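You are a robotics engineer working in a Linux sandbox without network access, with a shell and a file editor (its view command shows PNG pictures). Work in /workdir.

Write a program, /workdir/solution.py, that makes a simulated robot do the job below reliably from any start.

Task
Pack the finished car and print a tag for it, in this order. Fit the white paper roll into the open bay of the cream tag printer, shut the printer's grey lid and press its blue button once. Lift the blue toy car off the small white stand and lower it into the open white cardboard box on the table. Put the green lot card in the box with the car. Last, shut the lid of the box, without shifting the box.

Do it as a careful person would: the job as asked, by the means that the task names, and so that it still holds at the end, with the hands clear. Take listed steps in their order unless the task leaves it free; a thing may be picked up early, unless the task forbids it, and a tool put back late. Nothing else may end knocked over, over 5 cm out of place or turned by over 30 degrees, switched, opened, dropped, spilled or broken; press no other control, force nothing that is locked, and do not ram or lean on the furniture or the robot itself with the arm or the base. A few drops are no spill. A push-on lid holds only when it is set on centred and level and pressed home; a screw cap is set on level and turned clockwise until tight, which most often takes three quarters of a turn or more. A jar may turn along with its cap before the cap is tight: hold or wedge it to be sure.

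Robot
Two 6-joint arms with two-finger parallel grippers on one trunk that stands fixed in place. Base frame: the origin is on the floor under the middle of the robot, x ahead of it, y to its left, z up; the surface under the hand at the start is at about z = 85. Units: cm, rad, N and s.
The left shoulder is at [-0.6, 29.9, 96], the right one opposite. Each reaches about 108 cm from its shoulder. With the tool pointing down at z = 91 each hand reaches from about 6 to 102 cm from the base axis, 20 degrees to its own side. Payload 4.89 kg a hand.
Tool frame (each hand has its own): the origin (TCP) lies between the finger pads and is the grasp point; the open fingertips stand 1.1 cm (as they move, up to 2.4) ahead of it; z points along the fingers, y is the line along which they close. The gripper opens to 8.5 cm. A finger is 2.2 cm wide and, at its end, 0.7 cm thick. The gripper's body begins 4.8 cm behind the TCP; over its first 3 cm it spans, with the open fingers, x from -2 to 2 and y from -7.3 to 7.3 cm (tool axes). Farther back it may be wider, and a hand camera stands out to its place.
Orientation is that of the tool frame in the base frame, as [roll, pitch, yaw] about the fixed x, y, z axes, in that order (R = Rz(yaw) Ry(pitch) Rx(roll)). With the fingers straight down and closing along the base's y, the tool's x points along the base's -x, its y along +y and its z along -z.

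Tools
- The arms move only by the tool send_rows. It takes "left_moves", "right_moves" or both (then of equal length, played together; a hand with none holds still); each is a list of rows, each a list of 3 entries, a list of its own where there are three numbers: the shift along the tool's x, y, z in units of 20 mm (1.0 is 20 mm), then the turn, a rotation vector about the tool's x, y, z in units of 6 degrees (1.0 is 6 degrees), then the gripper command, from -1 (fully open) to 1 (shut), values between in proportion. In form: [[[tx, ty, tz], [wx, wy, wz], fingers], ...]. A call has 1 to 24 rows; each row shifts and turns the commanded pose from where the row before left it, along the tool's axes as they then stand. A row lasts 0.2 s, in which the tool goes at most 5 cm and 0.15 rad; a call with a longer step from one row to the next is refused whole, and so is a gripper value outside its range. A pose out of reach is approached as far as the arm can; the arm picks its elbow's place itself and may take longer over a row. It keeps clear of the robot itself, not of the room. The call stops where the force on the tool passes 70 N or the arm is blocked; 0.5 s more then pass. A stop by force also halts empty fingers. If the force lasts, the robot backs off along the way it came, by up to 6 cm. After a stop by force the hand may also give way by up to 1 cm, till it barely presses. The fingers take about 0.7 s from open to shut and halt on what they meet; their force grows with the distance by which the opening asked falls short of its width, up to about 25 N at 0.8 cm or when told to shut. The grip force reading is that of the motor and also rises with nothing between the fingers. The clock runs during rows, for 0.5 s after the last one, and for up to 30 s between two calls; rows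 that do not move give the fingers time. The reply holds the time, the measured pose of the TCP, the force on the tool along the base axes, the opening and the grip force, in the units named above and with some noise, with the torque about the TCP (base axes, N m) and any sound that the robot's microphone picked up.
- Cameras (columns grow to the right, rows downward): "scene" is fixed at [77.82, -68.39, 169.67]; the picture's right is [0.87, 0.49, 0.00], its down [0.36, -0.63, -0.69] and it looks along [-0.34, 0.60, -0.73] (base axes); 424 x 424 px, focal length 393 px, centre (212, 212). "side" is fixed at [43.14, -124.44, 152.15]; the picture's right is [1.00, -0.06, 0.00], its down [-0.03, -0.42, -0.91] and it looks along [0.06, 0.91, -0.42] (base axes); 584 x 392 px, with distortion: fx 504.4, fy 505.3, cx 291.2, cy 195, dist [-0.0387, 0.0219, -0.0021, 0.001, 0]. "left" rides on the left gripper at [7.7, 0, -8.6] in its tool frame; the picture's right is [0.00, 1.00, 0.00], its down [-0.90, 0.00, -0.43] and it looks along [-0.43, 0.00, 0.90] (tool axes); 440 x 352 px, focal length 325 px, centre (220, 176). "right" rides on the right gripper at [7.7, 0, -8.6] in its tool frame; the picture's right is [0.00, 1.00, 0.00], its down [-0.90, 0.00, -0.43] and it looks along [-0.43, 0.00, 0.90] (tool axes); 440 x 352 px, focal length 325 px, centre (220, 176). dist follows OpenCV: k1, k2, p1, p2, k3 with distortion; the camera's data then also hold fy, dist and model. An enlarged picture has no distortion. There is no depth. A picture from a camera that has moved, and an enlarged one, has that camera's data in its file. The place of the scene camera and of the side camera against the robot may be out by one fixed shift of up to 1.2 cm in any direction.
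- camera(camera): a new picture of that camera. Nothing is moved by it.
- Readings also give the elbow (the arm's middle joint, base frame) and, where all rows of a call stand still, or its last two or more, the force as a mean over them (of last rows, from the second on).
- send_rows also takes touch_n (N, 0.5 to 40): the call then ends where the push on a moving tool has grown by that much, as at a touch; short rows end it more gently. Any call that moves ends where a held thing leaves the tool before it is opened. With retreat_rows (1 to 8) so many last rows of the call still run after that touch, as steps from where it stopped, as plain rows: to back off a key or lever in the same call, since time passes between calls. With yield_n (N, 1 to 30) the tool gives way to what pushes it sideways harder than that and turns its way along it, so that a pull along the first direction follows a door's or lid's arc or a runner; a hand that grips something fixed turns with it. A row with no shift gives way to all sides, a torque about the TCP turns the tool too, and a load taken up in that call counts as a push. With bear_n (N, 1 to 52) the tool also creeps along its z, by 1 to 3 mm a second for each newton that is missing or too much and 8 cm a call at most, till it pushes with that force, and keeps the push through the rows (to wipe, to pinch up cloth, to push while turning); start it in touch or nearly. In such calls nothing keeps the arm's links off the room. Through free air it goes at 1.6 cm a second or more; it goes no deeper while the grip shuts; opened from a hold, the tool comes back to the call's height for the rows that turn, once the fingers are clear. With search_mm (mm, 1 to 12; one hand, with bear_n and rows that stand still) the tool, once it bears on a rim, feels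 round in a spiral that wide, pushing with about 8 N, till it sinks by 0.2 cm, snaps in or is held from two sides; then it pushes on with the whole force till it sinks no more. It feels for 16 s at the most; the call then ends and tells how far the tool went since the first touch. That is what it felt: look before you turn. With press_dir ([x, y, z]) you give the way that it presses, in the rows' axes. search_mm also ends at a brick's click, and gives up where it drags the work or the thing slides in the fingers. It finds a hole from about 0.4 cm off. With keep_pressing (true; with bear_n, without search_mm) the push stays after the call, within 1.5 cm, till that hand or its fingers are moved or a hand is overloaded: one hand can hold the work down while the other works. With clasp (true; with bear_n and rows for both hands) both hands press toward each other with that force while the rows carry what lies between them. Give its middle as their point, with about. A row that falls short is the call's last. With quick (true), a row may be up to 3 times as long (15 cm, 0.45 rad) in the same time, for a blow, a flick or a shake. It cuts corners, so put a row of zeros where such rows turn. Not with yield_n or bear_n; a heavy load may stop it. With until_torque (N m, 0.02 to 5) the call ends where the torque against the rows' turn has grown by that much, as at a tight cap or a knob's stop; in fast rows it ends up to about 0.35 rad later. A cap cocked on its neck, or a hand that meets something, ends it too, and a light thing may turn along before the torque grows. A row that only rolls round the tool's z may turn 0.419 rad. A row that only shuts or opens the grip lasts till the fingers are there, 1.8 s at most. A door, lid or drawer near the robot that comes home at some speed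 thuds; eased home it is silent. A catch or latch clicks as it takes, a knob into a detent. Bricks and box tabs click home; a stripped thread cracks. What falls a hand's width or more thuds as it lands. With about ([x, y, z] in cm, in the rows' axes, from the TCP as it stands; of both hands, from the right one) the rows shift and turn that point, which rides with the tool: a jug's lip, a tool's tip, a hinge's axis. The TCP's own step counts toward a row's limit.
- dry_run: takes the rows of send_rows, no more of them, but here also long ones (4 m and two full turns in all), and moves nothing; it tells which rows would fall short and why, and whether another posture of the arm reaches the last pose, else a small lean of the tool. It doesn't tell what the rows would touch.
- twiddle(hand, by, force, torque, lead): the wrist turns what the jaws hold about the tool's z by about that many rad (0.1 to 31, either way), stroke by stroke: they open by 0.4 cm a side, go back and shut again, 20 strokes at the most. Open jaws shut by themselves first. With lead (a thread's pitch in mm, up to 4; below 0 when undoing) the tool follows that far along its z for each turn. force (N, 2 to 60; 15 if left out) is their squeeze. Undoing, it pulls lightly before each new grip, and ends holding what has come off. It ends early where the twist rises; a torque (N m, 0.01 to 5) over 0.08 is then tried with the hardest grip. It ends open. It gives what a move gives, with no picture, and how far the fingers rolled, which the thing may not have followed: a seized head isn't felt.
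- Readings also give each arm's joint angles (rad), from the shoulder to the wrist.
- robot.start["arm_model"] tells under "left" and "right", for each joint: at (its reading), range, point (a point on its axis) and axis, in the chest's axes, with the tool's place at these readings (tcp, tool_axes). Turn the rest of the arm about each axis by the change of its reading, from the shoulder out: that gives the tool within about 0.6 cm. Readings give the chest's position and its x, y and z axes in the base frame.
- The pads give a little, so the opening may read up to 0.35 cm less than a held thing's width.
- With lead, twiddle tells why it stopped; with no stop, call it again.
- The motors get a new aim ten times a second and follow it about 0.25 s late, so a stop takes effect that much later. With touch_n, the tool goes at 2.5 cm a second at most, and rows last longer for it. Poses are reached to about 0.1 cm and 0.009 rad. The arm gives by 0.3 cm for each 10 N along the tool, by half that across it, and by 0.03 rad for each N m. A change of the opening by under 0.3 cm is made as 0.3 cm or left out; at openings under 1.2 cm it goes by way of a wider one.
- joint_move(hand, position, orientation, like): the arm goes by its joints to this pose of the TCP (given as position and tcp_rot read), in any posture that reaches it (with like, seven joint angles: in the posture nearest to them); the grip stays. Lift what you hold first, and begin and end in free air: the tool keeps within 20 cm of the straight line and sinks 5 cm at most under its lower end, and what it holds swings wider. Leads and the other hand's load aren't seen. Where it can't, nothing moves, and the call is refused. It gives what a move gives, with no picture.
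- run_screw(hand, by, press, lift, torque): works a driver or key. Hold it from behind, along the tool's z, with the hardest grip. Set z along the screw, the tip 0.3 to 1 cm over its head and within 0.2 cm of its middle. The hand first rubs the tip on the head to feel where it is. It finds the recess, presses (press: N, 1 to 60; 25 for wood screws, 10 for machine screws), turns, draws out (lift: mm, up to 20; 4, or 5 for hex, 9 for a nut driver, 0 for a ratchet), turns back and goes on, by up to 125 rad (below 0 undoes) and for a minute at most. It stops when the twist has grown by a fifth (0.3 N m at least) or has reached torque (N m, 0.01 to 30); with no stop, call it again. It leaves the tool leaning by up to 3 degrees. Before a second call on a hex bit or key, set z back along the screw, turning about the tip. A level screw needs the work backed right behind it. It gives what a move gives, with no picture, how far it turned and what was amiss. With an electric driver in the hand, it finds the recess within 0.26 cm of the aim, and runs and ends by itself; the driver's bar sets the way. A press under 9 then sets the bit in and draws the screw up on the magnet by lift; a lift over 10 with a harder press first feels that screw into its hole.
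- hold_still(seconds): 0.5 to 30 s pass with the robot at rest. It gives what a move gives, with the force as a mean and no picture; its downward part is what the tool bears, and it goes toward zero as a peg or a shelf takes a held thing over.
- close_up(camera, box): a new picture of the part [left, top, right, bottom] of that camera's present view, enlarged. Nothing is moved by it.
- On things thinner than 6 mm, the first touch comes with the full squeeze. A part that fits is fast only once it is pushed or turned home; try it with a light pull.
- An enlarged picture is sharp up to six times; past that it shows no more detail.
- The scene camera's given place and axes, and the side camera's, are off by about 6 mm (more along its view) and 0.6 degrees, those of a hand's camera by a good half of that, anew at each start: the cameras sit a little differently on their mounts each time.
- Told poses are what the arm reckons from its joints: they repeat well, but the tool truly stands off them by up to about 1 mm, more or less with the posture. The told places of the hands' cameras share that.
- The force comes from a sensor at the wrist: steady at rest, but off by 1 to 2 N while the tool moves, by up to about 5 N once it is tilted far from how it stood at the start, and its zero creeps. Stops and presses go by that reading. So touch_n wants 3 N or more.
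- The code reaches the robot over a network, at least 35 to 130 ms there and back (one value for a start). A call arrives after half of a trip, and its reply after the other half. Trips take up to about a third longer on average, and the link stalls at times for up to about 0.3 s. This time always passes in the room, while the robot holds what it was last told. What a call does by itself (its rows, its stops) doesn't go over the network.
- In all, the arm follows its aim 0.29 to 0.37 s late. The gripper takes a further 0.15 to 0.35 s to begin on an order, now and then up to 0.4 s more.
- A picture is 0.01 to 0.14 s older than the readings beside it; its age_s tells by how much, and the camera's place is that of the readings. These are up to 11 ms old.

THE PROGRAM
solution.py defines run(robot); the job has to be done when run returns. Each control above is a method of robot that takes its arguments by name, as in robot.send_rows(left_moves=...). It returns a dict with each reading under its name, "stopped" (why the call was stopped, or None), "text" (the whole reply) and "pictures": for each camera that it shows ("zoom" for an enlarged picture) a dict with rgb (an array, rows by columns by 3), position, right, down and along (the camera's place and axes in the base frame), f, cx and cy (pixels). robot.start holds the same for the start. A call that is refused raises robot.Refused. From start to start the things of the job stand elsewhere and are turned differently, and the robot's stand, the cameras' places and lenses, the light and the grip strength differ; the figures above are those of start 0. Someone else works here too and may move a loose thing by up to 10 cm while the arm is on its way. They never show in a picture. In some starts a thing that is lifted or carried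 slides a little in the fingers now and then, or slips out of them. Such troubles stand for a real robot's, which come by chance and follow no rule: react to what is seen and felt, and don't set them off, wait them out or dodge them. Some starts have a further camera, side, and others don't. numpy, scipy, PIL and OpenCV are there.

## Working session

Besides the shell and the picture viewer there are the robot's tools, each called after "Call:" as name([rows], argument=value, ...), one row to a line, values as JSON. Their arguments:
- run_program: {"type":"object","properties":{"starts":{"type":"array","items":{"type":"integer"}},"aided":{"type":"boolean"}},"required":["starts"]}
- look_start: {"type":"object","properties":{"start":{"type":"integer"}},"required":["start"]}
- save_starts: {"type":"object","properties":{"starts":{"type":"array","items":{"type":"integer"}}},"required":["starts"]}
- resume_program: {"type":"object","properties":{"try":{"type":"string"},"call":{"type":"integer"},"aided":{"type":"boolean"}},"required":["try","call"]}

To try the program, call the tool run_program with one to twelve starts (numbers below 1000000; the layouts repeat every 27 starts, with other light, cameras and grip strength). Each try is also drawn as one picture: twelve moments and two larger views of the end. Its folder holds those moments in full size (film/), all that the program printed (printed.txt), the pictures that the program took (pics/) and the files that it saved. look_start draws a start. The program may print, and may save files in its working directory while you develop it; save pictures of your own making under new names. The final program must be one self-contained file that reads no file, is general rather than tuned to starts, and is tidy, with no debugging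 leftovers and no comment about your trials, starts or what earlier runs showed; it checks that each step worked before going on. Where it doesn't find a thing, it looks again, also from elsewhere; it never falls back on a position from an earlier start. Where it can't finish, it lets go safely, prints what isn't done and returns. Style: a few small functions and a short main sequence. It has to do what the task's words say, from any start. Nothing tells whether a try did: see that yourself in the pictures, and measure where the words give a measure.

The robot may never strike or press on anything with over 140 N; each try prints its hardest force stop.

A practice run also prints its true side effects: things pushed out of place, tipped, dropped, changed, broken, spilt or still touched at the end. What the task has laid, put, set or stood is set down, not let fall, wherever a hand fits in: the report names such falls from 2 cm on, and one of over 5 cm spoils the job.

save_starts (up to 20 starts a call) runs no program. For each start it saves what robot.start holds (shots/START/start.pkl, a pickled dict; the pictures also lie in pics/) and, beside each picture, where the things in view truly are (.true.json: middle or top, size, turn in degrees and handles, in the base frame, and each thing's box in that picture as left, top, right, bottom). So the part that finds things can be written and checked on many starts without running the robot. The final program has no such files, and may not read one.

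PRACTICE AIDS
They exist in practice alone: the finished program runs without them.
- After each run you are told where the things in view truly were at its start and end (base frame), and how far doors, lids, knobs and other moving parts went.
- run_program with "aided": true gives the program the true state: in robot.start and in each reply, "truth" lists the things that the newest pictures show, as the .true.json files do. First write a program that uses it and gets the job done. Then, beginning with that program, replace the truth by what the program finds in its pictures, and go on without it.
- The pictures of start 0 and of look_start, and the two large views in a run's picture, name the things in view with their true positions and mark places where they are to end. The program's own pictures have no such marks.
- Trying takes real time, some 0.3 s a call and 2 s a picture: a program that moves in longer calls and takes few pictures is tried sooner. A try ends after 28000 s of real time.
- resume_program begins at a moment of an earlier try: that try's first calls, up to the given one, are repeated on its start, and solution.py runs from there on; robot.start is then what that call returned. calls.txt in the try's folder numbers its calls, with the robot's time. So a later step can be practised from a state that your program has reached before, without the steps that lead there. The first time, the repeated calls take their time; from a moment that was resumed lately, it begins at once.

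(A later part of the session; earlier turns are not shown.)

```bash
cd /workdir && cat solution.py | sed -n 1,420p
```

```text
"""Loads a tag printer, prints a tag, packs a toy car and its lot card into a box and shuts the box.

Things are found by fitting their outlines to the hand cameras' pictures, and each step is checked by a look.
Poses are 4x4 matrices in the base frame; lengths are in cm and angles in degrees.
"""
from collections import namedtuple
from contextlib import suppress
from itertools import cycle

import cv2
import numpy as np
from scipy.spatial.transform import Rotation, Slerp


def shift(x=0.0, y=0.0, z=0.0):
    pose = np.eye(4)
    pose[:3, 3] = x, y, z
    return pose


def turn(axis, degrees):
    pose = np.eye(4)
    pose[:3, :3] = Rotation.from_euler(axis, degrees, degrees=True).as_matrix()
    return pose


def apply(pose, points):
    return np.asarray(points) @ pose[:3, :3].T + pose[:3, 3]


def heading(pose):
    return np.degrees(np.arctan2(pose[1, 0], pose[0, 0]))


def apart(a, b):
    return np.linalg.norm(a[:3, 3] - b[:3, 3])


def raised(pose, height):
    return shift(z=max(0, height - pose[2, 3])) @ pose


def grid(xs, ys, zs):
    return np.stack(np.meshgrid(xs, ys, zs), -1).reshape(-1, 3).astype(float)


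def span(a, b):
    return np.linspace(a, b, int(abs(b - a) / 1.2) + 2)


def block(low, high):
    """Points that fill the space between two corners."""
    return grid(*map(span, low, high))


inv = np.linalg.inv
DOWN = turn("y", 180)
MOUNT = shift(7.7, 0, -8.6) @ turn("y", -25.5) @ turn("z", 90)
TABLE = 85.0


def line(*corners, step=0.7):
    """Points along a polyline, each with its direction."""
    pieces = []
    for a, b in zip(np.array(corners[:-1], float), np.array(corners[1:], float)):
        count = max(2, round(np.linalg.norm(b - a) / step))
        pieces += [(a + (b - a) * (k + 0.5) / count, b - a) for k in range(count)]
    return np.array(pieces)


def rectangle(x0, x1, y0, y1, z, step=0.7, corner=0.0):
    """The four sides of a level rectangle, less its rounded corners."""
    return np.concatenate([line((x0 + corner, y, z), (x1 - corner, y, z), step=step) for y in (y0, y1)]
                          + [line((x, y0 + corner, z), (x, y1 - corner, z), step=step) for x in (x0, x1)])


def circle(x, y, z, radius, count=24):
    angles = np.arange(count) * 2 * np.pi / count
    return np.array([((x + radius * c, y + radius * s, z), (-s, c, 0)) for c, s in zip(np.cos(angles), np.sin(angles))])


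def placed(pose, outline):
    return np.stack([apply(pose, outline[:, 0]), outline[:, 1] @ pose[:3, :3].T], 1)


def balanced(rgb):
    """Colours relative to the table's white. Its cast is taken where it isn't overexposed; where it is, it stays white."""
    level, burnt = rgb.min(2), rgb > 250
    white, sound = float(np.percentile(level, 87.5)), ~burnt.any(2)
    cast = np.median(rgb[sound & (level >= np.percentile(level[sound], 75))], 0)
    return np.maximum(rgb * cast.min() / cast, burnt * np.minimum(level, white)[..., None]) / white


class View:
    """A picture with its camera's pose, its white-balanced colours and its edges."""

    def __init__(self, picture, pose):
        self.pose, self.f = pose, picture["f"]
        self.centre = np.array([picture["cx"], picture["cy"]]) - 0.5
        rgb = cv2.GaussianBlur(picture["rgb"].astype(np.float32), (0, 0), 0.9)
        self.rgb = balanced(rgb)
        v, u = np.indices(rgb.shape[:2])
        self.hidden = (v > 225) & (abs(u - self.centre[0]) > 100)
        self.fields = {0: self.trace_edges()}

    def trace_edges(self):
        """Thin edges, each as a vector at twice the angle of its direction."""
        soft = np.sqrt(self.rgb)
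        dx, dy = cv2.Sobel(soft, -1, 1, 0) / 8, cv2.Sobel(soft, -1, 0, 1) / 8
        field = np.dstack([(dy * dy - dx * dx).sum(2), -2 * (dx * dy).sum(2)])
        power = np.linalg.norm(field, axis=2) + 1e-12
        strength = np.sqrt(power)
        across = 0.5 * np.arctan2(-field[..., 1], -field[..., 0])
        v, u = np.indices(strength.shape, np.float32)
        sides = [cv2.remap(strength, u + s * np.cos(across), v + s * np.sin(across), cv2.INTER_LINEAR) for s in (1, -1)]
        grain = np.percentile(strength, 30)
        weight = np.clip((strength - 2 * grain - 0.002) / 0.012, 0, 1) * (strength >= np.maximum(*sides))
        return field * (weight / power)[..., None].astype(np.float32)

    def edges(self, blur):
        if blur not in self.fields:
            self.fields[blur] = cv2.GaussianBlur(self.fields[0], (0, 0), blur) * (2.5 * blur)
            self.fields[blur][self.hidden] = np.nan
        return self.fields[blur]

    def pixels(self, points):
        local = apply(inv(self.pose), points)
        return local[..., :2] / np.maximum(local[..., 2:], 1e-3) * self.f + self.centre

    def hide(self, points):
        """Leaves out what a solid with these corners covers in the picture."""
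        if apply(inv(self.pose), points)[:, 2].min() > 1:
            hull = cv2.convexHull(self.pixels(points).astype(np.int32))
            self.hidden |= cv2.fillConvexPoly(np.zeros(self.hidden.shape, np.uint8), hull, 1) > 0

    def shows(self, colour, points):
        """For each point: 1 where the picture has that colour, 0 where it hasn't, nan outside the picture."""
        u, v = np.moveaxis(np.round(self.pixels(points)).astype(int), -1, 0)
        inside = (u >= 0) & (v >= 0) & (u < self.rgb.shape[1]) & (v < self.rgb.shape[0])
        mask = np.where(self.hidden, np.nan, colour(*np.moveaxis(self.rgb, -1, 0)))
        return np.where(inside, mask[v * inside, u * inside], np.nan)

    def agreement(self, outline, poses, slack):
        """For each pose and outline point: 1 on a like edge, about 0 elsewhere, nan outside the picture."""
        local = (inv(self.pose) @ poses).astype(np.float32)
        points = local[:, :3, :3] @ outline[:, 0].T.astype(np.float32) + local[:, :3, 3:]
        along = local[:, :3, :3] @ outline[:, 1].T.astype(np.float32)
        depth = np.maximum(points[:, 2], 1e-3)
        x, y = points[:, 0] / depth, points[:, 1] / depth
        dx, dy = along[:, 0] - x * along[:, 2], along[:, 1] - y * along[:, 2]
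        blur = 2 ** int(np.clip(np.round(np.log2(slack * self.f / np.median(depth) + 1e-6)), 0, 4))
        u, v = x * np.float32(self.f) + np.float32(self.centre[0]), y * np.float32(self.f) + np.float32(self.centre[1])
        edge = cv2.remap(self.edges(blur), u, v, cv2.INTER_LINEAR, borderValue=(np.nan, np.nan))
        return np.clip((edge[..., 0] * (dx * dx - dy * dy) + edge[..., 1] * 2 * dx * dy) / (dx * dx + dy * dy + 1e-9), -0.2, 1)


def support(outline, poses, views, slack=0.0):
    """How much of the outline lies on edges, from 0 to 1, for each pose."""
    scores = []
    for start in range(0, len(poses), 4000):
        hits = np.hstack([view.agreement(outline, poses[start:start + 4000], slack) for view in views])
        seen = np.maximum(np.isfinite(hits).sum(1), 0.8 * len(outline))
        scores.append(np.nansum(hits, 1) / seen)
    return np.concatenate(scores)


def nudged(pose, steps):
    """The pose after each step of x, y, z and three turns in its own axes."""
    moves = np.tile(np.eye(4), (len(steps), 1, 1))
    moves[:, :3, :3] = Rotation.from_rotvec(steps[:, 3:], degrees=True).as_matrix()
    moves[:, :3, 3] = steps[:, :3]
    return pose @ moves


def fit(outline, pose, spread, views):
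    """Slides an outline onto the pictures' edges; gives its pose and its support."""
    random = np.random.default_rng(0)
    lever = np.radians(np.linalg.norm(outline[:, 0] - outline[:, 0].mean(0), axis=1).mean())
    mean, spread = np.zeros(6), np.array(spread, float)
    cover = np.diag(spread ** 2)
    slack = 0.5 * max(spread[:3].max(), spread[3:].max() * lever)
    for _ in range(16):
        steps = random.multivariate_normal(mean, cover, 250, method="eigh")
        best = steps[np.argsort(-support(outline, nudged(pose, steps), views, slack))[:30]]
        cover = 0.35 * cover + 0.65 * (best - mean).T @ (best - mean) / len(best)
        mean, slack = best.mean(0), slack * 0.72
    pose = nudged(pose, mean[None])
    return pose[0], support(outline, pose, views)[0]


def mirrored(outline):
    """The outline together with its mirror image in y."""
    return np.concatenate([outline, outline * (1, -1, 1)])


OPEN_PADS = mirrored(np.concatenate([
    line((-1.06, 4.25, -1.6), (-1.06, 4.25, 0.5), step=0.2),
    line((-0.6, 4.25, 1.08), (0.6, 4.25, 1.08), step=0.12),
    line((1.0, 4.3, 0.89), (1.0, 4.87, 0.89), step=0.06),
    line((1.1, 4.92, -2.63), (1.1, 4.92, 0.5), step=0.2),
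    line((1.1, 4.4, -2.63), (1.1, 4.4, 0.5), step=0.3),
    line((1.1, 4.4, -2.63), (1.1, 4.92, -2.63), step=0.07)]))


def camera_pose(picture):
    pose = shift(*picture["position"])
    pose[:3, :3] = Rotation.from_matrix(np.transpose([picture[axis] for axis in ("right", "down", "along")])).as_matrix()
    return pose


def true_mount(pictures):
    """Where a hand's camera truly sits on the tool, from how it sees its own open pads."""
    views = [View(picture, np.eye(4)) for picture in pictures]
    for view in views:
        view.hidden[:] = False
    pads = placed(inv(MOUNT), OPEN_PADS)
    tries = [fit(pads, shift(z=depth), (0.3, 0.3, 0.4, 0, 0, 0.3), views) for depth in (-0.8, 0, 0.8)]
    error, quality = max(tries, key=lambda found: found[1])
    return MOUNT @ inv(error) if quality > 0.4 else MOUNT


def blue(r, g, b):
    return (b > 1.5 * r + 0.03) & (b > 1.1 * g)


def yellow(r, g, b):
    return (g > 1.4 * b + 0.05) & (r > g) & (r < 1.5 * g)


def orange(r, g, b):
    return (r > 1.5 * g + 0.05) & (g > 1.1 * b)


def green(r, g, b):
    return (g > 1.05 * r) & (g > b) & (g > 0.525 * (r + b)) & (r > 0.2) & (r > 0.7 * g)


def cardboard(r, g, b):
    return (g > 0.15) & (b > 0.84 * r) & (b < (1.09 - 0.125 * g) * r) & (abs(g - r) < 0.06 * r)


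def dark(r, g, b):
    return (r < 0.45) & (g < 0.45) & (b < 0.45)


def pale(r, g, b):
    return (r > 0.55) & (g > 0.55) & (b > 0.5)


def paper(r, g, b):
    return (g > 0.97) & (r > 1.035 * b) & (abs(r - g) < 0.04)


# A shape's patch has its colour, and so has its origin, which lies at one of its heights. It looks the same after a
# turn by its period. Step and spread set the search for it, and least is the support that it needs. The origins: on the
# roll's top face or in its middle, on the printer's button, the car's roof, the card's middle and the box's hinge.
Shape = namedtuple("Shape", "outline colour patch heights period step spread least bulk")
ROLL = Shape(
    outline=np.concatenate([circle(0, 0, 0, 2.9, 36), circle(0, 0, 0, 0.95, 16)]),
    colour=dark, patch=grid(0, 0, 0), heights=(91.0, 92.7, 99.4), period=0, step=0.5, spread=(0.4, 0.4, 0.1, 0, 0, 0), least=0.47,
    bulk=block((-2.9, -2.9, -6), (2.9, 2.9, 0)))
LYING_ROLL = Shape(
    outline=mirrored(np.concatenate([placed(turn("x", 90), circle(0, 0, 3, 2.9, 40)[3:18]),
                                     line((2.9, 0, 0), (2.9, 3, 0), step=0.45), line((-2.9, 0, 0), (-2.9, 3, 0), step=0.45)])),
    colour=paper, patch=grid((-1, 1), (-2, 0, 2), 2.7), heights=(87.9,), period=180, step=0.6, spread=(0.5, 0.5, 0.2, 0, 0, 4),
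    least=0.45, bulk=block((-2.9, -3, -2.9), (2.9, 3, 2.9)))
PRINTER = Shape(
    outline=np.concatenate([circle(0, 0, 0, 0.97, 16), circle(4.05, -1.1, -0.5, 0.5, 8), circle(4.05, 8.0, -0.5, 0.5, 8),
                            rectangle(-0.85, 0.95, 2.45, 8.0, -0.5, step=0.5),
                            line((9, -0.15, -0.5), (2.75, -0.15, -0.5), (2.75, 7.05, -0.5), (9, 7.05, -0.5)),
                            line((12, -1.95, -0.5), (-2.4, -1.95, -0.5), (-2.4, 8.85, -0.5), (12, 8.85, -0.5), step=1.0)]),
    colour=blue, patch=grid(0, 0, 0), heights=(93.9,), period=360, step=0.5, spread=(0.4, 0.4, 0.1, 0, 0, 3), least=0.38,
    bulk=np.vstack([block((-2.4, -2, -8), (12.5, 9, -0.5)), block((11, -2, 0), (12.5, 9, 10))]))
CAR = Shape(
    outline=np.concatenate([rectangle(-2.42, 2.42, -2.88, 2.88, 0, step=0.25, corner=1.0), circle(0.6, 0, 0.3, 0.45, 8),
                            rectangle(-9.9, 6.3, -4.05, 4.05, -3.0, step=0.5, corner=2.0)]),
    colour=yellow, patch=grid((-1.5, 0, 1.5), (-1.8, 1.8), 0), heights=(94.2, 91.4), period=360, step=0.7,
    spread=(0.5, 0.5, 0.3, 0, 0, 4), least=0.35, bulk=block((-10.1, -4.2, -6.2), (6.4, 4.2, 0)))
CARD = Shape(
    outline=rectangle(-6.35, 6.35, -3.8, 3.8, 0, step=0.5),
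    colour=green, patch=grid((-5, -2, 2, 5), (-2.6, 0, 2.6), 0), heights=(85.1, 87.3, 89.5, 91.7, 93.9), period=180, step=1.0,
    spread=(0.7, 0.7, 1.0, 3, 5, 4), least=0.35, bulk=block((-6.4, -3.8, 0), (6.4, 3.8, 0)))
FLAT_CARD = CARD._replace(heights=(85.1,), spread=(0.7, 0.7, 0, 0, 0, 4))
CARD_REST = CARD._replace(bulk=block((-3.7, -2.1, -6.5), (3.7, 2.1, -0.5)))
DRIVER = Shape(
    outline=circle(0, 0, 0, 1.7, 24),
    colour=orange, patch=grid(0, 0, 0), heights=(105.0,), period=0, step=0.5, spread=(0.4, 0.4, 0, 0, 0, 0), least=0.2,
    bulk=block((-2, -2, -18), (2, 2, 1.5)))
BOX_LID = np.concatenate([line((-9.75, 0, 0), (-9.75, -11.1, 0), (9.75, -11.1, 0), (9.75, 0, 0), step=1.0),
                          line((-9, -11.4, -1.7), (9, -11.4, -1.7), step=1.0)])


def open_box(lid):
    """The box with its lid at that angle."""
    swing = turn("x", -lid)
    outline = np.concatenate([rectangle(-9.7, 9.7, -11.1, -0.3, -0.25), placed(swing, BOX_LID)])
    patch = np.vstack([grid((-8, -3, 3, 8), (-9.7, -1.5), -1), grid((-8, 8), -5.6, -1),
                       apply(swing, grid((-8, -3, 3, 8), (-3, -6, -9), 0))])
    cover = np.vstack([block((-9.8, -11.2, 0), (9.8, 0, 0)), block((-9, -11.1, -2), (9, -11.1, -1))])
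    bulk = np.vstack([block((-9.8, -11.2, -8.6), (9.8, 0, 0)), apply(swing, cover)])
    return Shape(outline, cardboard, patch, heights=(93.7,), period=360, step=1.5, spread=(0.8, 0.8, 0, 0, 0, 4), least=0.3, bulk=bulk)


def share(colour, points, views):
    """Of the points along the last axis but one, the share that the pictures show in that colour."""
    votes = np.concatenate([view.shows(colour, points) for view in views], -1)
    return np.nansum(votes, -1) / np.maximum(np.isfinite(votes).sum(-1), 0.7 * points.shape[-2])


def tint(shape, poses, views):
    return share(shape.colour, shape.patch @ poses[:, :3, :3].transpose(0, 2, 1) + poses[:, None, :3, 3], views)


def find(shape, views, near=(62, 0), within=75):
    """The pose at which the pictures show the shape best, with its support."""
    offsets = np.arange(-within, within, shape.step)
    spots = grid(near[0] + offsets, near[1] + offsets, shape.heights)
    spots = spots[(np.hypot(*(spots[:, :2] - near[:2]).T) < within) & (share(shape.colour, spots[:, None], views) > 0.4)]
    poses = np.array([turn("z", yaw) for yaw in range(0, max(shape.period, 1), 9)], np.float32)[None].repeat(len(spots), 0)
    poses[..., :3, 3] = spots[:, None]
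    poses = poses.reshape(-1, 4, 4)
    tints = tint(shape, poses, views)
    poses, tints = poses[tints > 0.4], tints[tints > 0.4]
    if not len(poses):
        return None, 0
    scores = tints ** 2 * support(shape.outline[::2], poses, views, 0.5 * shape.step)
    found = []
    for _ in range(6):
        start = poses[np.argmax(scores)].astype(float)
        pose, quality = fit(shape.outline, start, shape.spread, views)
        found.append((pose, quality * min(1, 0.2 + tint(shape, pose[None], views)[0])))
        scores[(np.linalg.norm(poses[:, :3, 3] - start[:3, 3], axis=1) < 2) & (poses[:, :3, 0] @ start[:3, 0] > 0.95)] = -1
    return max(found, key=lambda result: result[1])


class Mishap(Exception):
    """A step went wrong in a way that a new try may put right."""


class Thing:
    """A thing on the table: the shapes that it may show and, while that is known, its pose."""

    def __init__(self, name, *shapes):
        self.name, self.shapes, self.shape, self.pose = name, shapes, shapes[0], None

    def search(self, views):
        for shape in self.shapes:
            pose, quality = find(shape, views)
            if self.pose is None and quality > shape.least:
                self.shape, self.pose = shape, pose

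    def sight(self, *views):
        """Where the pictures show it, at or near its last place."""
        pose, quality = fit(self.shape.outline, self.pose, np.multiply(self.shape.spread, 0.7), views)
        if quality > 0.65:
            return pose
        elsewhere, better = find(self.shape, views, self.pose[:2, 3], 13)
        if better > max(quality + 0.1, self.shape.least):
            return elsewhere
        if quality < 0.8 * self.shape.least:
            self.pose = None
            raise Mishap(f"the {self.name} is no longer in sight")
        return pose

    def check(self, *views):
        """Takes its pose anew from the pictures; tells how far it has moved."""
        before, self.pose = self.pose, self.sight(*views)
        return apart(before, self.pose)


# What a hand holds, its pose in the tool's frame and its width between the fingers.
Load = namedtuple("Load", "thing seat width")
OPEN = 8.5


def aimed(point, distance, bearing=0, pitch=0):
    """The tool's pose at which its camera looks at a point, pitched from straight down toward a bearing."""
    camera = shift(*point) @ turn("z", bearing) @ turn("y", -pitch) @ DOWN @ shift(z=-distance) @ turn("z", 90)
    return camera @ inv(MOUNT)


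def solids(opening):
    """The gripper as blocks in its own frame: fingers, links, body, wrist, camera and plug."""
    fingers, links = opening / 2 + 1.3, 6.1 + 0.14 * opening
    return np.array([[(-1.1, -fingers, -3), (1.1, fingers, 2.4 - 0.018 * opening ** 2)], [(-2, -links, -8.5), (2, links, -2.6)],
                     [(-3.8, -3.8, -15), (3.8, 3.8, -8)], [(-6, -6, -30), (6, 6, -15)],
                     [(3, -4, -12), (9.8, 4, -7.5)], [(-6.4, -2.5, -14), (-3, 2.5, -9)]])


class Hand:
    """One arm with its gripper and its camera."""

    def __init__(self, robot, side):
        self.robot, self.side, self.sign = robot, side, 1 if side == "left" else -1
        self.opening, self.load, self.other, self.clicks = OPEN, None, None, 0
        self.note(robot.start)
        pictures = [robot.start["pictures"][side], robot.camera(camera=side)["pictures"][side]]
        self.correction = inv(camera_pose(pictures[0])) @ self.pose @ true_mount(pictures)

    def note(self, reply):
        self.width = reply[self.side + "_gripper_width"]
        self.pose = shift(*reply[self.side + "_position"])
        self.pose[:3, :3] = Rotation.from_euler("xyz", reply[self.side + "_tcp_rot"]).as_matrix()

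    def mind_load(self, reply):
        slipped = f"({self.side} hand): the held thing left" in (reply["stopped"] or "")
        if self.load and (slipped or reply[self.side + "_gripper_width"] < self.load.width - 1):
            lost, self.load = self.load, None
            raise Mishap(f"the {lost.thing.name} slipped out of the fingers")

    def bearing(self, point):
        """The direction in which the arm stretches to a point."""
        return np.degrees(np.arctan2(point[1] - 42 * self.sign, point[0] - 6))

    def split(self, pose):
        """The tool's lean, and its yaw as the wrist has to take it: within half a turn of the arm's direction."""
        arm = self.bearing(pose[:3, 3])
        rotation = Rotation.from_matrix((pose @ DOWN)[:3, :3])
        yaw = (2 * np.degrees(np.arctan2(*rotation.as_quat()[2:])) - arm + 180) % 360 - 180 + arm
        return rotation * Rotation.from_euler("z", -yaw, degrees=True), yaw
```

```bash
cd /workdir && cat solution.py | sed -n 420,760p
```

```text
        return rotation * Rotation.from_euler("z", -yaw, degrees=True), yaw

    def twist(self, pose):
        return abs(self.split(pose)[1] - self.bearing(pose[:3, 3]))

    def path(self, goals, pace, origin=None):
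        """Poses on straight lines through the goals, eased at each and at most pace cm apart."""
        poses = []
        for start, goal in zip([self.pose if origin is None else origin, *goals], goals):
            (lean0, yaw0), (lean1, yaw1) = self.split(start), self.split(goal)
            angle = abs(yaw1 - yaw0) + np.degrees((lean0.inv() * lean1).magnitude())
            count = int(np.ceil(1.5 * max(apart(start, goal) / pace, angle / 8, 0.1)))
            leans = Slerp([0, 1], Rotation.concatenate([lean0, lean1]))
            for t in np.arange(1, count + 1) / count:
                s = min(t * t * (3 - 2 * t), 1)
                pose = shift(*start[:3, 3] + s * (goal - start)[:3, 3])
                pose[:3, :3] = leans(s).as_matrix()
                poses.append(pose @ turn("z", yaw0 + s * (yaw1 - yaw0)) @ DOWN)
        return poses

    def rows(self, poses):
        steps = inv(np.array([self.pose, *poses[:-1]])) @ np.array(poses)
        turns = Rotation.from_matrix(steps[:, :3, :3]).as_rotvec(degrees=True) / 6
        return [[(step[:3, 3] / 2).tolist(), spin.tolist(), 1 - 2 * self.opening / OPEN] for step, spin in zip(steps, turns)]

    def follow(self, poses, **options):
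        """Moves through the poses; tells why it was stopped, if it was."""
        rows = self.rows(poses)
        for first in range(0, len(rows), 24):
            reply = self.robot.send_rows(**{self.side + "_moves": rows[first:first + 24]}, **options)
            self.note(reply)
            self.clicks += "click" in reply["text"].partition("heard:")[2]
            self.mind_load(reply)
            self.other.mind_load(reply)
            if reply["stopped"]:
                return reply["stopped"]

    def move(self, *goals, pace=4.5, **options):
        stopped = self.follow(self.path(goals, pace) + [goals[-1]], **options)
        if stopped or apart(self.pose, goals[-1]) > 0.6:
            raise Mishap(f"the {self.side} hand didn't get through: {stopped or 'out of reach'}")

    def touch(self, goal, force):
        """Creeps toward the goal till it meets something; tells how far short it ended."""
        self.follow(self.path([goal], 0.5), touch_n=force)
        return apart(self.pose, goal)

    def blocks(self):
        """The gripper and its load as blocks in the tool's frame."""
        bulk = apply(self.load.seat, self.load.thing.shape.bulk) if self.load else np.zeros((1, 3))
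        return np.vstack([solids(self.width), [[bulk.min(0), bulk.max(0)]]])

    def way(self, goal):
        """Up till all on the table is cleared, across, and down to the goal; a load keeps well inside the table's edge."""
        start, end = (raised(pose, 109.5 + self.blocks()[..., 2].max()) for pose in (self.pose, goal))
        inside = [shift(max(0, 42 - (pose @ self.load.seat)[0, 3])) @ pose for pose in (start, end) if self.load and apart(start, end) > 20]
        return [start, *inside, end, goal]

    def travel(self, goal):
        self.move(*self.way(goal), pace=3.5 if self.load else 4.5)

    def reaches(self, route):
        poses = self.path(self.way(route[0]) + route[1:], 30)
        poses = poses[::-(len(poses) // 24 + 1)][::-1]
        return "every row is in reach" in self.robot.dry_run(**{self.side + "_moves": self.rows(poses)})["text"]

    def choose(self, options, route=lambda option: option):
        """The first of the options whose route the arm can take."""
        for option in options:
            if self.reaches(route(option)):
                return option
        raise Mishap(f"the {self.side} hand has no way to get there")

    def grip(self, opening):
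        self.opening = min(opening, OPEN)
        self.follow([self.pose])

    def take(self, thing, pose, width):
        self.grip(0)
        if abs(self.width - width) > 0.4:
            raise Mishap(f"the fingers missed the {thing.name}")
        self.load, thing.pose = Load(thing, inv(self.pose) @ pose, width), None

    def ease_off(self, points):
        """Lifts the load just off its place, and a little aside if it would graze a neighbour on its way up."""
        def room(pose):
            return min(clearance([shift(z=up) @ pose for up in range(7)], self.blocks(), points), 1)

        self.move(max([shift(x, y, 0.5) @ self.pose for x, y in ((0, 0), (1.5, 0), (0, 1.5), (-1.5, 0), (0, -1.5))], key=room), pace=0.5)

    def release(self, opening):
        self.load = None
        self.grip(opening)

    def see(self, with_load=False):
        """A view from the hand's camera that leaves out the other hand and, unless asked for, what that holds."""
        picture = self.robot.camera(camera=self.side)["pictures"][self.side]
        view = View(picture, camera_pose(picture) @ self.correction)
        for corners in self.other.blocks()[:-1 if with_load else None]:
            view.hide(apply(self.other.pose, grid(*corners.T)))
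        return view

    def look(self, point, distance, bearings, pitch):
        """Looks at a point along the first of the bearings that the arm can take."""
        self.travel(self.choose([aimed(point, distance, bearing, pitch) for bearing in bearings], lambda pose: [pose]))
        return self.see()

    def look_down(self, point, aside=0):
        """Looks straight down on a point, turned aside from the arm's direction as far as asked or as it can."""
        return self.look(point, 39 if self.load else 32, self.bearing(point) + np.array([aside, aside * 0.6, 0, 50, -50]), 0)

    def reseat(self, outline, views):
        """Finds how the load has slid along the pads and pivoted on them."""
        pose, quality = fit(placed(self.load.seat, outline), self.pose, (0.4, 0, 0.5, 0, 4, 0), views)
        if quality < 0.25:
            raise Mishap(f"the {self.load.thing.name} can't be seen in the hand")
        self.load = self.load._replace(seat=inv(self.pose) @ pose @ self.load.seat)

    def park(self):
        self.travel(shift(42, 52 * self.sign, 122) @ DOWN)

    def withdraw(self):
        """Backs out of whatever the hand was doing, keeping its load."""
        if self.pose[2, 3] < 112:
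            self.grip(0 if self.load else self.width + 0.8)
            self.follow(self.path([self.pose @ shift(z=-6)], 1.5))
        self.park()
        if not self.load:
            self.grip(OPEN)


def clearance(poses, blocks, points):
    """The least distance between the points and the blocks carried through the poses; negative inside one."""
    least = np.inf
    for pose in poses:
        local = apply(inv(pose), points)[:, None]
        beyond = np.maximum(blocks[:, 0] - local, local - blocks[:, 1])
        least = min(least, (np.linalg.norm(np.maximum(beyond, 0), axis=2) + np.minimum(beyond.max(2), 0)).min(initial=np.inf))
    return least


def by_room(options, room, enough=2.5):
    """The options that leave any room: first, in their order, those with enough of it, then the roomier ones."""
    rooms = np.array([min(room(option), enough) for option in options])
    return [options[k] for k in np.argsort(-rooms, kind="stable") if rooms[k] > 0.2]


# Sets of spots (x, y toward the hand's own side, pitch) at which a hand looks to survey the table. As the table is
# longer on the left, the left hand adds the far spot to each set.
OUTLOOKS = (((48, 16, 5), (46, 38, 5), (72, 28, 12)), ((44, 2, 10), (42, 26, 0), (62, 32, 8)),
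            ((40, 12, 0), (44, 32, 5), (68, 14, 25)), ((46, -8, 22), (58, 22, 5), (50, 44, 15)))
FAR_SPOT = 70, 56, 20


class Bench:
    """The two hands and what they know of the things on the table."""

    def __init__(self, robot):
        self.hands = self.left, self.right = Hand(robot, "left"), Hand(robot, "right")
        self.left.other, self.right.other = self.right, self.left
        self.roll, self.printer = Thing("roll", ROLL, LYING_ROLL), Thing("printer", PRINTER)
        self.car, self.card, self.box = Thing("car", CAR), Thing("card", CARD), Thing("box", open_box(100))
        self.loose = [self.roll, self.printer, self.car, self.card, self.box, Thing("card's rest", CARD_REST), Thing("screwdriver", DRIVER)]
        self.outlooks, self.lid, self.pressed = cycle(OUTLOOKS), 100.0, False

    def holds(self, thing):
        return any(hand.load and hand.load.thing is thing for hand in self.hands)

    def survey(self):
        """Looks over the table, from other places each time, for all that has no known place."""
        views, outlook = [], next(self.outlooks)
        for hand, spots in (self.left, (*outlook, FAR_SPOT)), (self.right, outlook):
            for x, y, pitch in spots:
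                point = x, y * hand.sign, TABLE
                views.append(hand.look(point, 56, (0, hand.bearing(point)), pitch))
            hand.park()
        for thing in self.loose:
            if thing.pose is None and not self.holds(thing):
                thing.search(views)

    def locate(self, thing):
        for _ in OUTLOOKS:
            if thing.pose is None:
                self.survey()
        if thing.pose is None:
            raise Mishap(f"the {thing.name} is nowhere in sight")
        return thing.pose

    def obstacles(self, but=None):
        """Points that fill the things which a hand may run into."""
        clouds = [apply(thing.pose, thing.shape.bulk) for thing in self.loose if thing is not but and thing.pose is not None]
        return np.vstack([np.empty((0, 3)), *clouds])

    def set_down(self, hand):
        """Sets a hand's load on a free spot at the front of the table."""
        blocks, points = hand.blocks(), self.obstacles()
        spots = [shift(40, y, TABLE + blocks[..., 2].max()) @ turn("z", -90 * hand.sign) @ DOWN for y in sorted(range(-21, 45, 3), key=abs)]
        spots = by_room(spots, lambda spot: clearance([shift(z=up) @ spot for up in range(0, 21, 5)], blocks, points), 6)
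        spot = hand.choose(spots, lambda spot: [spot])
        hand.travel(shift(z=3) @ spot)
        hand.touch(shift(z=-1.5) @ spot, 3)
        hand.release(OPEN)
        hand.withdraw()

    def start_over(self, keep=None):
        """Backs the hands out and frees them of all but the thing to keep."""
        first, second = sorted(self.hands, key=lambda hand: (bool(hand.load), hand.pose[2, 3]))
        with suppress(Mishap):
            first.withdraw()
        second.withdraw()
        first.withdraw()
        for hand in self.hands:
            if hand.load and hand.load.thing is not keep:
                self.set_down(hand)


def pick_from_above(bench, hand, thing, grips, width):
    """Comes down on a thing in stages, looking at it anew at each, and takes it by the roomiest grip."""
    def descent(grip):
        return [thing.pose @ grip @ shift(z=-back) for back in range(20, -1, -2)]

    points = bench.obstacles(thing)
    for _ in range(3):
        grip = hand.choose(by_room(grips, lambda grip: clearance(descent(grip), solids(OPEN), points)), lambda grip: descent(grip)[::5])
        hand.travel(descent(grip)[0])
        if thing.check(hand.see()) > 1.5:
            continue
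        hand.move(descent(grip)[-1] @ shift(z=-5))
        if thing.check(hand.see()) > 1.5:
            continue
        hand.move(descent(grip)[-1], pace=0.5, touch_n=6)
        hand.take(thing, thing.pose, width)
        return hand.ease_off(points)
    raise Mishap(f"the {thing.name} doesn't stay put")


# The tool's pose, from the middle of the lying roll, as the right hand holds it by its end faces.
END_GRIP = DOWN @ shift(z=-2.8)


def pick_roll(bench):
    """The left hand takes the roll if it stands, the right if it lies; from too far off the other brings it nearer."""
    roll, above = bench.roll, shift(z=20) @ bench.locate(bench.roll)
    if roll.shape is ROLL:
        yaws = sorted(range(-90, 100, 15), key=lambda yaw: abs(yaw - 45))
        hand, grips, width = bench.left, [turn("z", yaw) @ DOWN @ shift(z=0.5) for yaw in yaws], 5.7
    else:
        hand, grips, width = bench.right, [turn("z", yaw) @ END_GRIP for yaw in (0, 180)], 6.0
    if any(hand.reaches([above @ grip]) for grip in grips):
        return pick_from_above(bench, hand, roll, grips, width)
    pick_from_above(bench, hand.other, roll, grips, width)
    bench.set_down(hand.other)
    pick_roll(bench)


def hand_over(giver, taker, grasp, pose, width):
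    """The taker closes in on the thing at that pose and grips it; the giver lets go and makes way."""
    taker.move(grasp @ shift(z=-4), pace=2)
    taker.move(grasp, pace=0.5, touch_n=6)
    taker.take(giver.load.thing, pose, width)
    giver.release(OPEN)
    giver.move(giver.pose @ shift(z=-8))
    giver.park()


def hand_over_roll(bench):
    """The left hand draws in as it rises, to stay in reach, and holds the roll out aslant; the right takes it by its end faces."""
    left, right, points = bench.left, bench.right, bench.obstacles()
    left.move(raised(left.pose, 110.5), shift(y=3) @ raised(left.pose, 114), pace=3.5)
    giving, taking = turn("x", -45) @ turn("z", 90) @ DOWN @ shift(z=-2.5), turn("x", 45) @ END_GRIP
    swept = [shift(z=up) @ pose @ shift(z=-back) for pose in (giving, taking) for up in (0, 5, 10) for back in (0, 8)]
    middles = [shift(x, y, z) for z in (98, 103, 108, 113) for y in (-28, -34, -22) for x in (48, 42, 54)]
    middles = by_room(middles, lambda middle: clearance(middle @ swept, solids(OPEN), points), 4)
    middle = left.choose(middles, lambda middle: [middle @ giving])
    left.travel(middle @ giving)
    right.travel(middle @ taking @ shift(z=-10))
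    foot = circle(0, 0, -6, 2.9, 48)
    outline = np.concatenate([ROLL.outline, foot[apply(left.load.seat, foot[:, 0])[:, 0] > 0.5]])
    left.reseat(outline, [left.see(), right.see(with_load=True)])
    roll = left.pose @ left.load.seat
    grasp = shift(*apply(roll, (0, 0, -3))) @ turn("x", np.degrees(np.arctan2(roll[2, 2], roll[1, 2]))) @ END_GRIP
    hand_over(left, right, grasp, roll, 6.0)


def over_bay(bench, x, z, lean):
    """The hand's pose that holds the roll's middle x beyond the middle of the bay and z above its rim."""
    return bench.locate(bench.printer) @ shift(6.9 + x, 3.45, z - 0.65) @ turn("y", -lean) @ END_GRIP


def look_at_printer(bench):
    bench.right.travel(over_bay(bench, -4.5, 15, 6))
    view = bench.right.see()
    bench.printer.check(view)
    return view


def load_roll(bench):
    hand = bench.right
    for neighbour in bench.box, bench.card:
        bench.locate(neighbour)
    look_at_printer(bench)
    hand.park()
    pick_roll(bench)
    if bench.left.load:
        hand_over_roll(bench)
    hand.move(raised(hand.pose, 100), pace=2.5)
    ahead = over_bay(bench, -6, 7, 15)
    low_way_is_free = clearance(hand.path([ahead], 3), hand.blocks(), bench.obstacles(bench.printer)) > 2
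    hand.move(*[ahead] if low_way_is_free else hand.way(ahead), pace=3)
    hand.move(over_bay(bench, -1.2, 7, 10), over_bay(bench, -0.3, 4, 4), pace=2)
    if hand.touch(over_bay(bench, -0.3, -1.8, 4), 4) > 2.2:
        raise Mishap("the roll doesn't go into the bay")
    hand.move(hand.pose @ shift(z=-0.1))
    hand.release(6.8)
    hand.move(over_bay(bench, -0.5, 4, 6), over_bay(bench, -4, 15, 10))
    hand.grip(OPEN)


def printer_shows(bench, colour, patch):
    """The share of a patch on the printer that has this colour, seen from above."""
    view = look_at_printer(bench)
    return share(colour, apply(bench.printer.pose, patch), [view])


def roll_is_in(bench):
    return printer_shows(bench, pale, grid((6.1, 6.9, 7.7), np.linspace(1.25, 5.65, 9), -1.9)) > 0.9


def lid_route(hinge, length, start, end, tool):
    """Poses at which the shut fingers stay behind a lid's free edge as it swings from one angle to another."""
    route, side = [], np.sign(tool[:3, 0] @ hinge[:3, 1])
    for angle in np.linspace(start, end, int(abs(end - start) / 4) + 2):
        edge = apply(hinge @ turn("x", -angle), (0, -length, 0.1))
        contact = edge + 1.8 * (hinge @ turn("x", -min(angle, 90)))[:3, 1]
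        route.append(shift(*contact) @ tool @ shift(1.1 * side, 0, -2.4))
    return route


def shut_lid(hand, route, force):
    """Leads a lid round by the route and presses it home."""
    hand.grip(0)
```

```bash
cd /workdir && cat solution.py | sed -n 760,1040p
```

```text
    hand.grip(0)
    hand.travel(route[0] @ shift(z=-6))
    hand.move(route[0], pace=0.5, touch_n=force)
    if hand.follow(route[1:-3]) or hand.touch(shift(z=-1) @ route[-1], force) > 1.5:
        raise Mishap("something keeps the lid from shutting")
    hand.move(hand.pose @ shift(z=-5))
    hand.grip(OPEN)


def shut_printer(bench):
    printer = bench.locate(bench.printer)
    hinge = printer @ shift(12.3, 3.45, 0.2) @ turn("z", -90)
    shut_lid(bench.right, lid_route(hinge, 10.1, 92, 0, turn("z", heading(printer)) @ turn("y", -25) @ DOWN), 5)


def printer_is_shut(bench):
    return printer_shows(bench, pale, grid((3.2, 5, 7), (-1.1, 3.45, 8), 0.2)) < 0.1


def print_tag(bench):
    hand, button = bench.right, bench.locate(bench.printer) @ DOWN @ shift(z=-2.4)
    if bench.pressed:
        return
    hand.grip(0)
    hand.travel(button @ shift(z=-2))
    clicks = hand.clicks
    hand.touch(button @ shift(z=0.8), 6)
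    hand.move(button @ shift(z=-4))
    bench.pressed = hand.clicks > clicks
    hand.grip(OPEN)


def tag_is_out(bench):
    return printer_shows(bench, pale, grid(span(-6, -3.5), span(1.5, 5.4), -6)) > 0.4


def look_into_box(bench, *asides):
    """Takes the box's place and its lid's angle from above; opposed views make up for the camera's aim."""
    box, poses = bench.box, []
    bench.right.park()
    for aside in asides:
        view = bench.left.look_down(apply(bench.locate(box), (0, -4.5, 0)), aside)
        box.check(view)
        poses.append(box.pose)
    if apart(poses[0], poses[-1]) > 1.5:
        raise Mishap("the box has moved")
    angles, change = np.arange(50, 153.0), inv(poses[0]) @ poses[-1]
    bench.lid = angles[np.argmax(support(BOX_LID, box.pose @ [turn("x", -angle) for angle in angles], [view]))]
    box.shape, box.pose = open_box(bench.lid), poses[0] @ shift(*change[:3, 3] / 2) @ turn("z", heading(change) / 2)
    return view


def box_lid_route(bench, start, end, ahead=0):
    """The left hand's route behind the box's lid, or so far ahead of that, with the hand facing the way that has room."""
    hand, box, points = bench.left, bench.locate(bench.box), bench.obstacles(bench.box)
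    routes = [lid_route(box @ shift(y=-ahead), 11.15, start, end, turn("z", heading(box) + yaw) @ DOWN) for yaw in (90, 270)]
    routes.sort(key=lambda route: hand.twist(route[0]))
    return hand.choose(by_room(routes, lambda route: clearance(route[::3], solids(0), points)))


def ready_box(bench, *asides):
    """Looks into the box; a lid so upright that its flap would catch on a hand is pushed back by that flap."""
    hand = bench.left
    look_into_box(bench, *asides)
    if bench.lid < 97 and not hand.load:
        route = box_lid_route(bench, bench.lid - 12, 101, ahead=4.1)
        hand.grip(0)
        hand.travel(route[0])
        hand.move(*route[1:], route[0], pace=0.5, touch_n=5)
        hand.withdraw()
        bench.box.shape = open_box(100)
        look_into_box(bench, *asides)


# How a thing goes into the box: its pose at a station, the stations (y, z, lean) in the box's frame on its way in and on
# the hand's way out, the opening that lets it go, and the slants to the box from which the other hand can watch.
# The lean keeps the gripper's knuckles from under the lid's flap, which would catch on them.
Passage = namedtuple("Passage", "seating way_in way_out opening slants")
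CAR_PASSAGE = Passage(shift(x=1.85), [(-8, 20.5, 10), (-7.1, 8, 10), (-6.9, 6.5, 10), (-6.9, 1.5, 10), (-6.2, -0.5, 3), (-6.2, -3.1, 3)],
                      [(-6.2, -0.8, 3), (-6.7, 1.3, 12), (-8, 20.5, 10)], 6.1, (35, 145))
CARD_PASSAGE = Passage(turn("x", 90) @ shift(y=3.8), [(-7, 9, 20), (-3, 2, 24), (-1.4, -2.5, 24), (-1.1, -4.5, 24), (-0.6, -6.9, 22)],
                       [(-2, -4, 25), (-5, 2, 24), (-7, 9, 20)], 1.2, (55, 125, 235, 305))


def box_routes(bench, hand, passage):
    """The hand's poses at the stations of a passage, with its load facing either way."""
    routes = [[bench.box.pose @ shift(0, y, z) @ turn("x", lean) @ turn("z", facing) @ passage.seating @ inv(hand.load.seat)
               for y, z, lean in passage.way_in + passage.way_out] for facing in (0, 180)]
    return sorted(routes, key=lambda route: hand.twist(route[0]))


def lower_into_box(bench, hand, passage):
    """Lowers a hand's load into the box and lets it go, while the other hand watches from the side."""
    watcher, box, bottom = hand.other, bench.box.pose, len(passage.way_in) - 1
    bearings = sorted(hand.sign * np.arange(45, 151, 15),
                      key=lambda bearing: -np.cos(np.radians(bearing - heading(box) - passage.slants)).max())
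    hand.travel(hand.choose(box_routes(bench, hand, passage))[0])
    watcher.look(apply(box, (0, -4, 4)), 44, bearings, 50)
    hand.reseat(hand.load.thing.shape.outline, [hand.see(), watcher.see(with_load=True)])
    route = hand.choose(box_routes(bench, hand, passage))
    for station in route[:2]:
        hand.move(station, pace=2)
        if apart(box, bench.box.sight(watcher.see())) > 1.3:
            raise Mishap("the box has moved")
    hand.move(*route[2:bottom], pace=0.5, touch_n=5)
    if hand.touch(route[bottom], 3) > 2.5:
        raise Mishap(f"the {hand.load.thing.name} doesn't go into the box")
    hand.release(passage.opening)
    hand.move(*route[bottom + 1:], pace=2)
    hand.grip(OPEN)


def pack_car(bench):
    hand = bench.left
    bench.locate(bench.car)
    ready_box(bench, -90, 90)
    pick_from_above(bench, hand, bench.car, [shift(-0.6, 0, 0.5) @ turn("z", yaw) @ DOWN for yaw in (0, 180)], 5.65)
    hand.move(raised(hand.pose, 116), pace=2.5)
    lower_into_box(bench, hand, CAR_PASSAGE)


def car_is_in(bench):
    view, box = look_into_box(bench, 0), bench.box.pose
    car, quality = find(CAR, [view], apply(box, (0, -5.6, 0)), 5)
    return quality > CAR.least and car[2, 3] < 92.8 and abs(car[:3, 0] @ box[:3, 0]) > 0.97


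# The card's pose in the frame of the tool that pinches the middle of a long edge.
PINCHED = shift(z=4.75) @ turn("x", -90)
# The places (y) along the table's front edge at which an arm can lay its fingers along that edge.
PINCH_SPOTS = {"left": (56, 60), "right": (-19, -24, -29, -34)}


def pinch(hand, card, side, along, slope, rise, opening):
    """Pinches the card's long edge on that side by its faces, sloping down to a point a little above it."""
    grasp = card.pose @ side @ shift(along, 1.9, rise) @ turn("x", slope - 90) @ DOWN @ shift(z=-2.4)
    hand.grip(opening)
    hand.travel(grasp @ shift(z=-6))
    if card.check(hand.see()) > 1:
        card.pose = None
        raise Mishap("the card has moved")
    hand.move(grasp, pace=0.5, touch_n=6)
    hand.take(card, grasp @ PINCHED @ shift(x=along), 0)
    hand.move(shift(z=10) @ hand.pose, pace=2)


def pick_card(bench):
    """The right hand pinches the card where it stands out over its rest; a fallen one is fetched from the table."""
    hand, card, middle = bench.right, bench.card, bench.locate(bench.card)[:3, 3]
    if middle[2] < TABLE + 5:
        return fetch_flat_card(bench, bench.left if middle[1] > bench.box.pose[1, 3] else bench.right)
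    card.check(hand.look(middle, 33, (60, 30, 90), 30), hand.look(middle, 33, (0, 30, -30), 5))
    if card.pose[2, 3] < TABLE + 5:
        raise Mishap("the card has fallen")
    pinch(hand, card, turn("z", 180 * (card.pose[0, 1] < 0)), 0, 18, 1.3, 4)


def table_edge(hand):
    """How far ahead the table begins, from the lines of the metal strip along its front."""
    strip = np.concatenate([line((x, 15 * hand.sign, TABLE), (x, 35 * hand.sign, TABLE)) for x in (0, 1.8, 2.8, 4.3)])
    view, xs = hand.look_down((32, 25 * hand.sign, TABLE)), np.arange(21, 38, 0.1)
    scores = support(strip, np.array([shift(x) for x in xs]), [view], 0.15)
    if scores.max() < 0.2:
        raise Mishap("the table's edge can't be seen")
    return xs[scores.argmax()]


def drag_route(bench, hand, edge):
    """The fingertips' way with the flat card, to where its end stands out over the edge and the wrist has room."""
    def room(route):
        poses, wrist = hand.path(route, 5, route[0]), shift(edge, route[-1][1, 3] + 18, TABLE)
        return min(clearance(poses, solids(5.5), points), clearance([wrist], np.array([[(-9, -10, 12), (6, 10, 26)]]), points),
                   clearance(poses @ inv(route[0]) @ start, np.array([[(-5.4, -2.8, 0), (5.4, 2.8, 0)]]), points))

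    card, points, (x, y, z) = bench.card.pose, bench.obstacles(bench.card), bench.card.pose[:3, 3]
    start, front = card @ turn("z", 180 * (card[0, 0] < 0)), min(x, edge + 6)
    spots = sorted(PINCH_SPOTS[hand.side], key=lambda spot: abs(spot - y))
    ways = [[start, *(shift(u - x, v - y) @ start for u, v in (bend, (front, spot))), shift(edge + 2, spot, z) @ turn("z", 12)]
            for spot in spots for bend in ((front, y), (x, y), (x, spot))]
    presses = [shift(x=along) @ turn("z", yaw) @ turn("y", -lean) @ DOWN @ shift(z=-1.9)
               for lean in (0, 25) for along, yaw in ((4.5, 0), (2, -90), (2, 90), (0, 0))]
    return hand.choose(by_room([[stop @ press for stop in way] for press in presses for way in ways], room, 1.2))


def slide_card(bench, hand, edge):
    """Drags the card there stroke by stroke, as it lags behind the fingertips."""
    card = bench.card
    card.shape, card.pose = FLAT_CARD, shift(*card.pose[:2, 3], TABLE + 0.1) @ turn("z", heading(card.pose))
    for _ in range(16):
        card.check(hand.look_down(apply(card.pose, (0, 0, 4))))
        route = drag_route(bench, hand, edge)
        if abs((route[-1] - route[0])[0, 3]) < 0.7 and apart(route[0], route[-1]) < 1.8 and route[0][:3, 0] @ route[-1][:3, 0] > 0.99:
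            return
        hand.grip(5.5)
        hand.travel(shift(z=3) @ route[0])
        hand.touch(shift(z=-1) @ route[0], 3)
        hand.follow(hand.path([shift(z=hand.pose[2, 3] - stop[2, 3]) @ stop for stop in route[1:]], 1.2)[:16], bear_n=8)
        card.pose = shift(*(hand.pose - route[0])[:2, 3]) @ card.pose
        hand.follow(hand.path([shift(z=4) @ hand.pose], 2))
    raise Mishap("the card doesn't follow the fingers")


def fetch_flat_card(bench, hand):
    """Slides the card out over the table's front edge and pinches it there, reaching along the edge from the left."""
    card, edge = bench.card, table_edge(hand)
    slide_card(bench, hand, edge)
    side = turn("z", 180 * (card.pose[1, 1] < 0))
    border = card.pose @ side @ shift(y=3.8)
    pinch(hand, card, side, (edge - 2.8 - border[0, 3]) / border[0, 0], 14, 1.7, 6)


def hand_over_card(bench):
    """The right hand holds the card out level, and the left pinches its other long edge."""
    left, right = bench.left, bench.right
    right.travel(shift(45, -18, 124) @ turn("z", -135) @ turn("x", -90) @ DOWN)
    grasp = right.pose @ right.load.seat @ turn("x", 180) @ inv(PINCHED)
    left.travel(grasp @ shift(z=-9))
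    hand_over(right, left, grasp, grasp @ PINCHED, 0)


def pack_card(bench):
    """Stands the card in the gap between the car and the wall that bears the hinge."""
    left, right = bench.hands
    ready_box(bench, 90, -90)
    left.park()
    if not bench.holds(bench.card):
        pick_card(bench)
    if right.load and not any(map(right.reaches, box_routes(bench, right, CARD_PASSAGE))):
        hand_over_card(bench)
    lower_into_box(bench, left if left.load else right, CARD_PASSAGE)


def card_is_in(bench):
    view = look_into_box(bench, 0)
    return share(green, apply(bench.box.pose, grid(span(-9, 9), np.arange(-10.8, 0, 0.4), 0)), [view]) > 0.015


def shut_box(bench):
    shut_lid(bench.left, box_lid_route(bench, bench.lid + 10, 0), 4)


def box_is_shut(bench):
    top = apply(bench.box.pose, grid(span(-9, 9), span(-10.5, -0.5), 0))
    view = bench.left.look_down(top.mean(0))
    return share(pale, top, [view]) > 0.85 and share(blue, top, [view]) < 0.01


def attempt(robot, bench, act, worked, cargo):
    """Does a step till a look shows that it worked; before each new try the hands back off."""
    for again in range(8):
        try:
            if again:
                bench.start_over(keep=bench.card)
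                if cargo and not bench.holds(cargo) and cargo.pose is None and worked(bench):
                    return True
            act(bench)
            if worked(bench):
                return True
        except (Mishap, robot.Refused) as trouble:
            print("Trouble:", trouble)
    return False


def run(robot):
    bench = Bench(robot)
    steps = [("fit the roll into the printer", load_roll, roll_is_in, bench.roll),
             ("shut the printer's lid", shut_printer, printer_is_shut, None),
             ("print the tag", print_tag, tag_is_out, None),
             ("lower the car into the box", pack_car, car_is_in, bench.car),
             ("put the card in the box", pack_card, card_is_in, bench.card),
             ("shut the box", shut_box, box_is_shut, None)]
    while steps and attempt(robot, bench, *steps[0][1:]):
        cargo = steps.pop(0)[-1]
        bench.loose = [thing for thing in bench.loose if thing is not cargo]
    try:
        bench.start_over()
    except (Mishap, robot.Refused) as trouble:
        print("Trouble:", trouble)
    print("Not done: " + "; ".join(step[0] for step in steps) if steps else "All done.")
```

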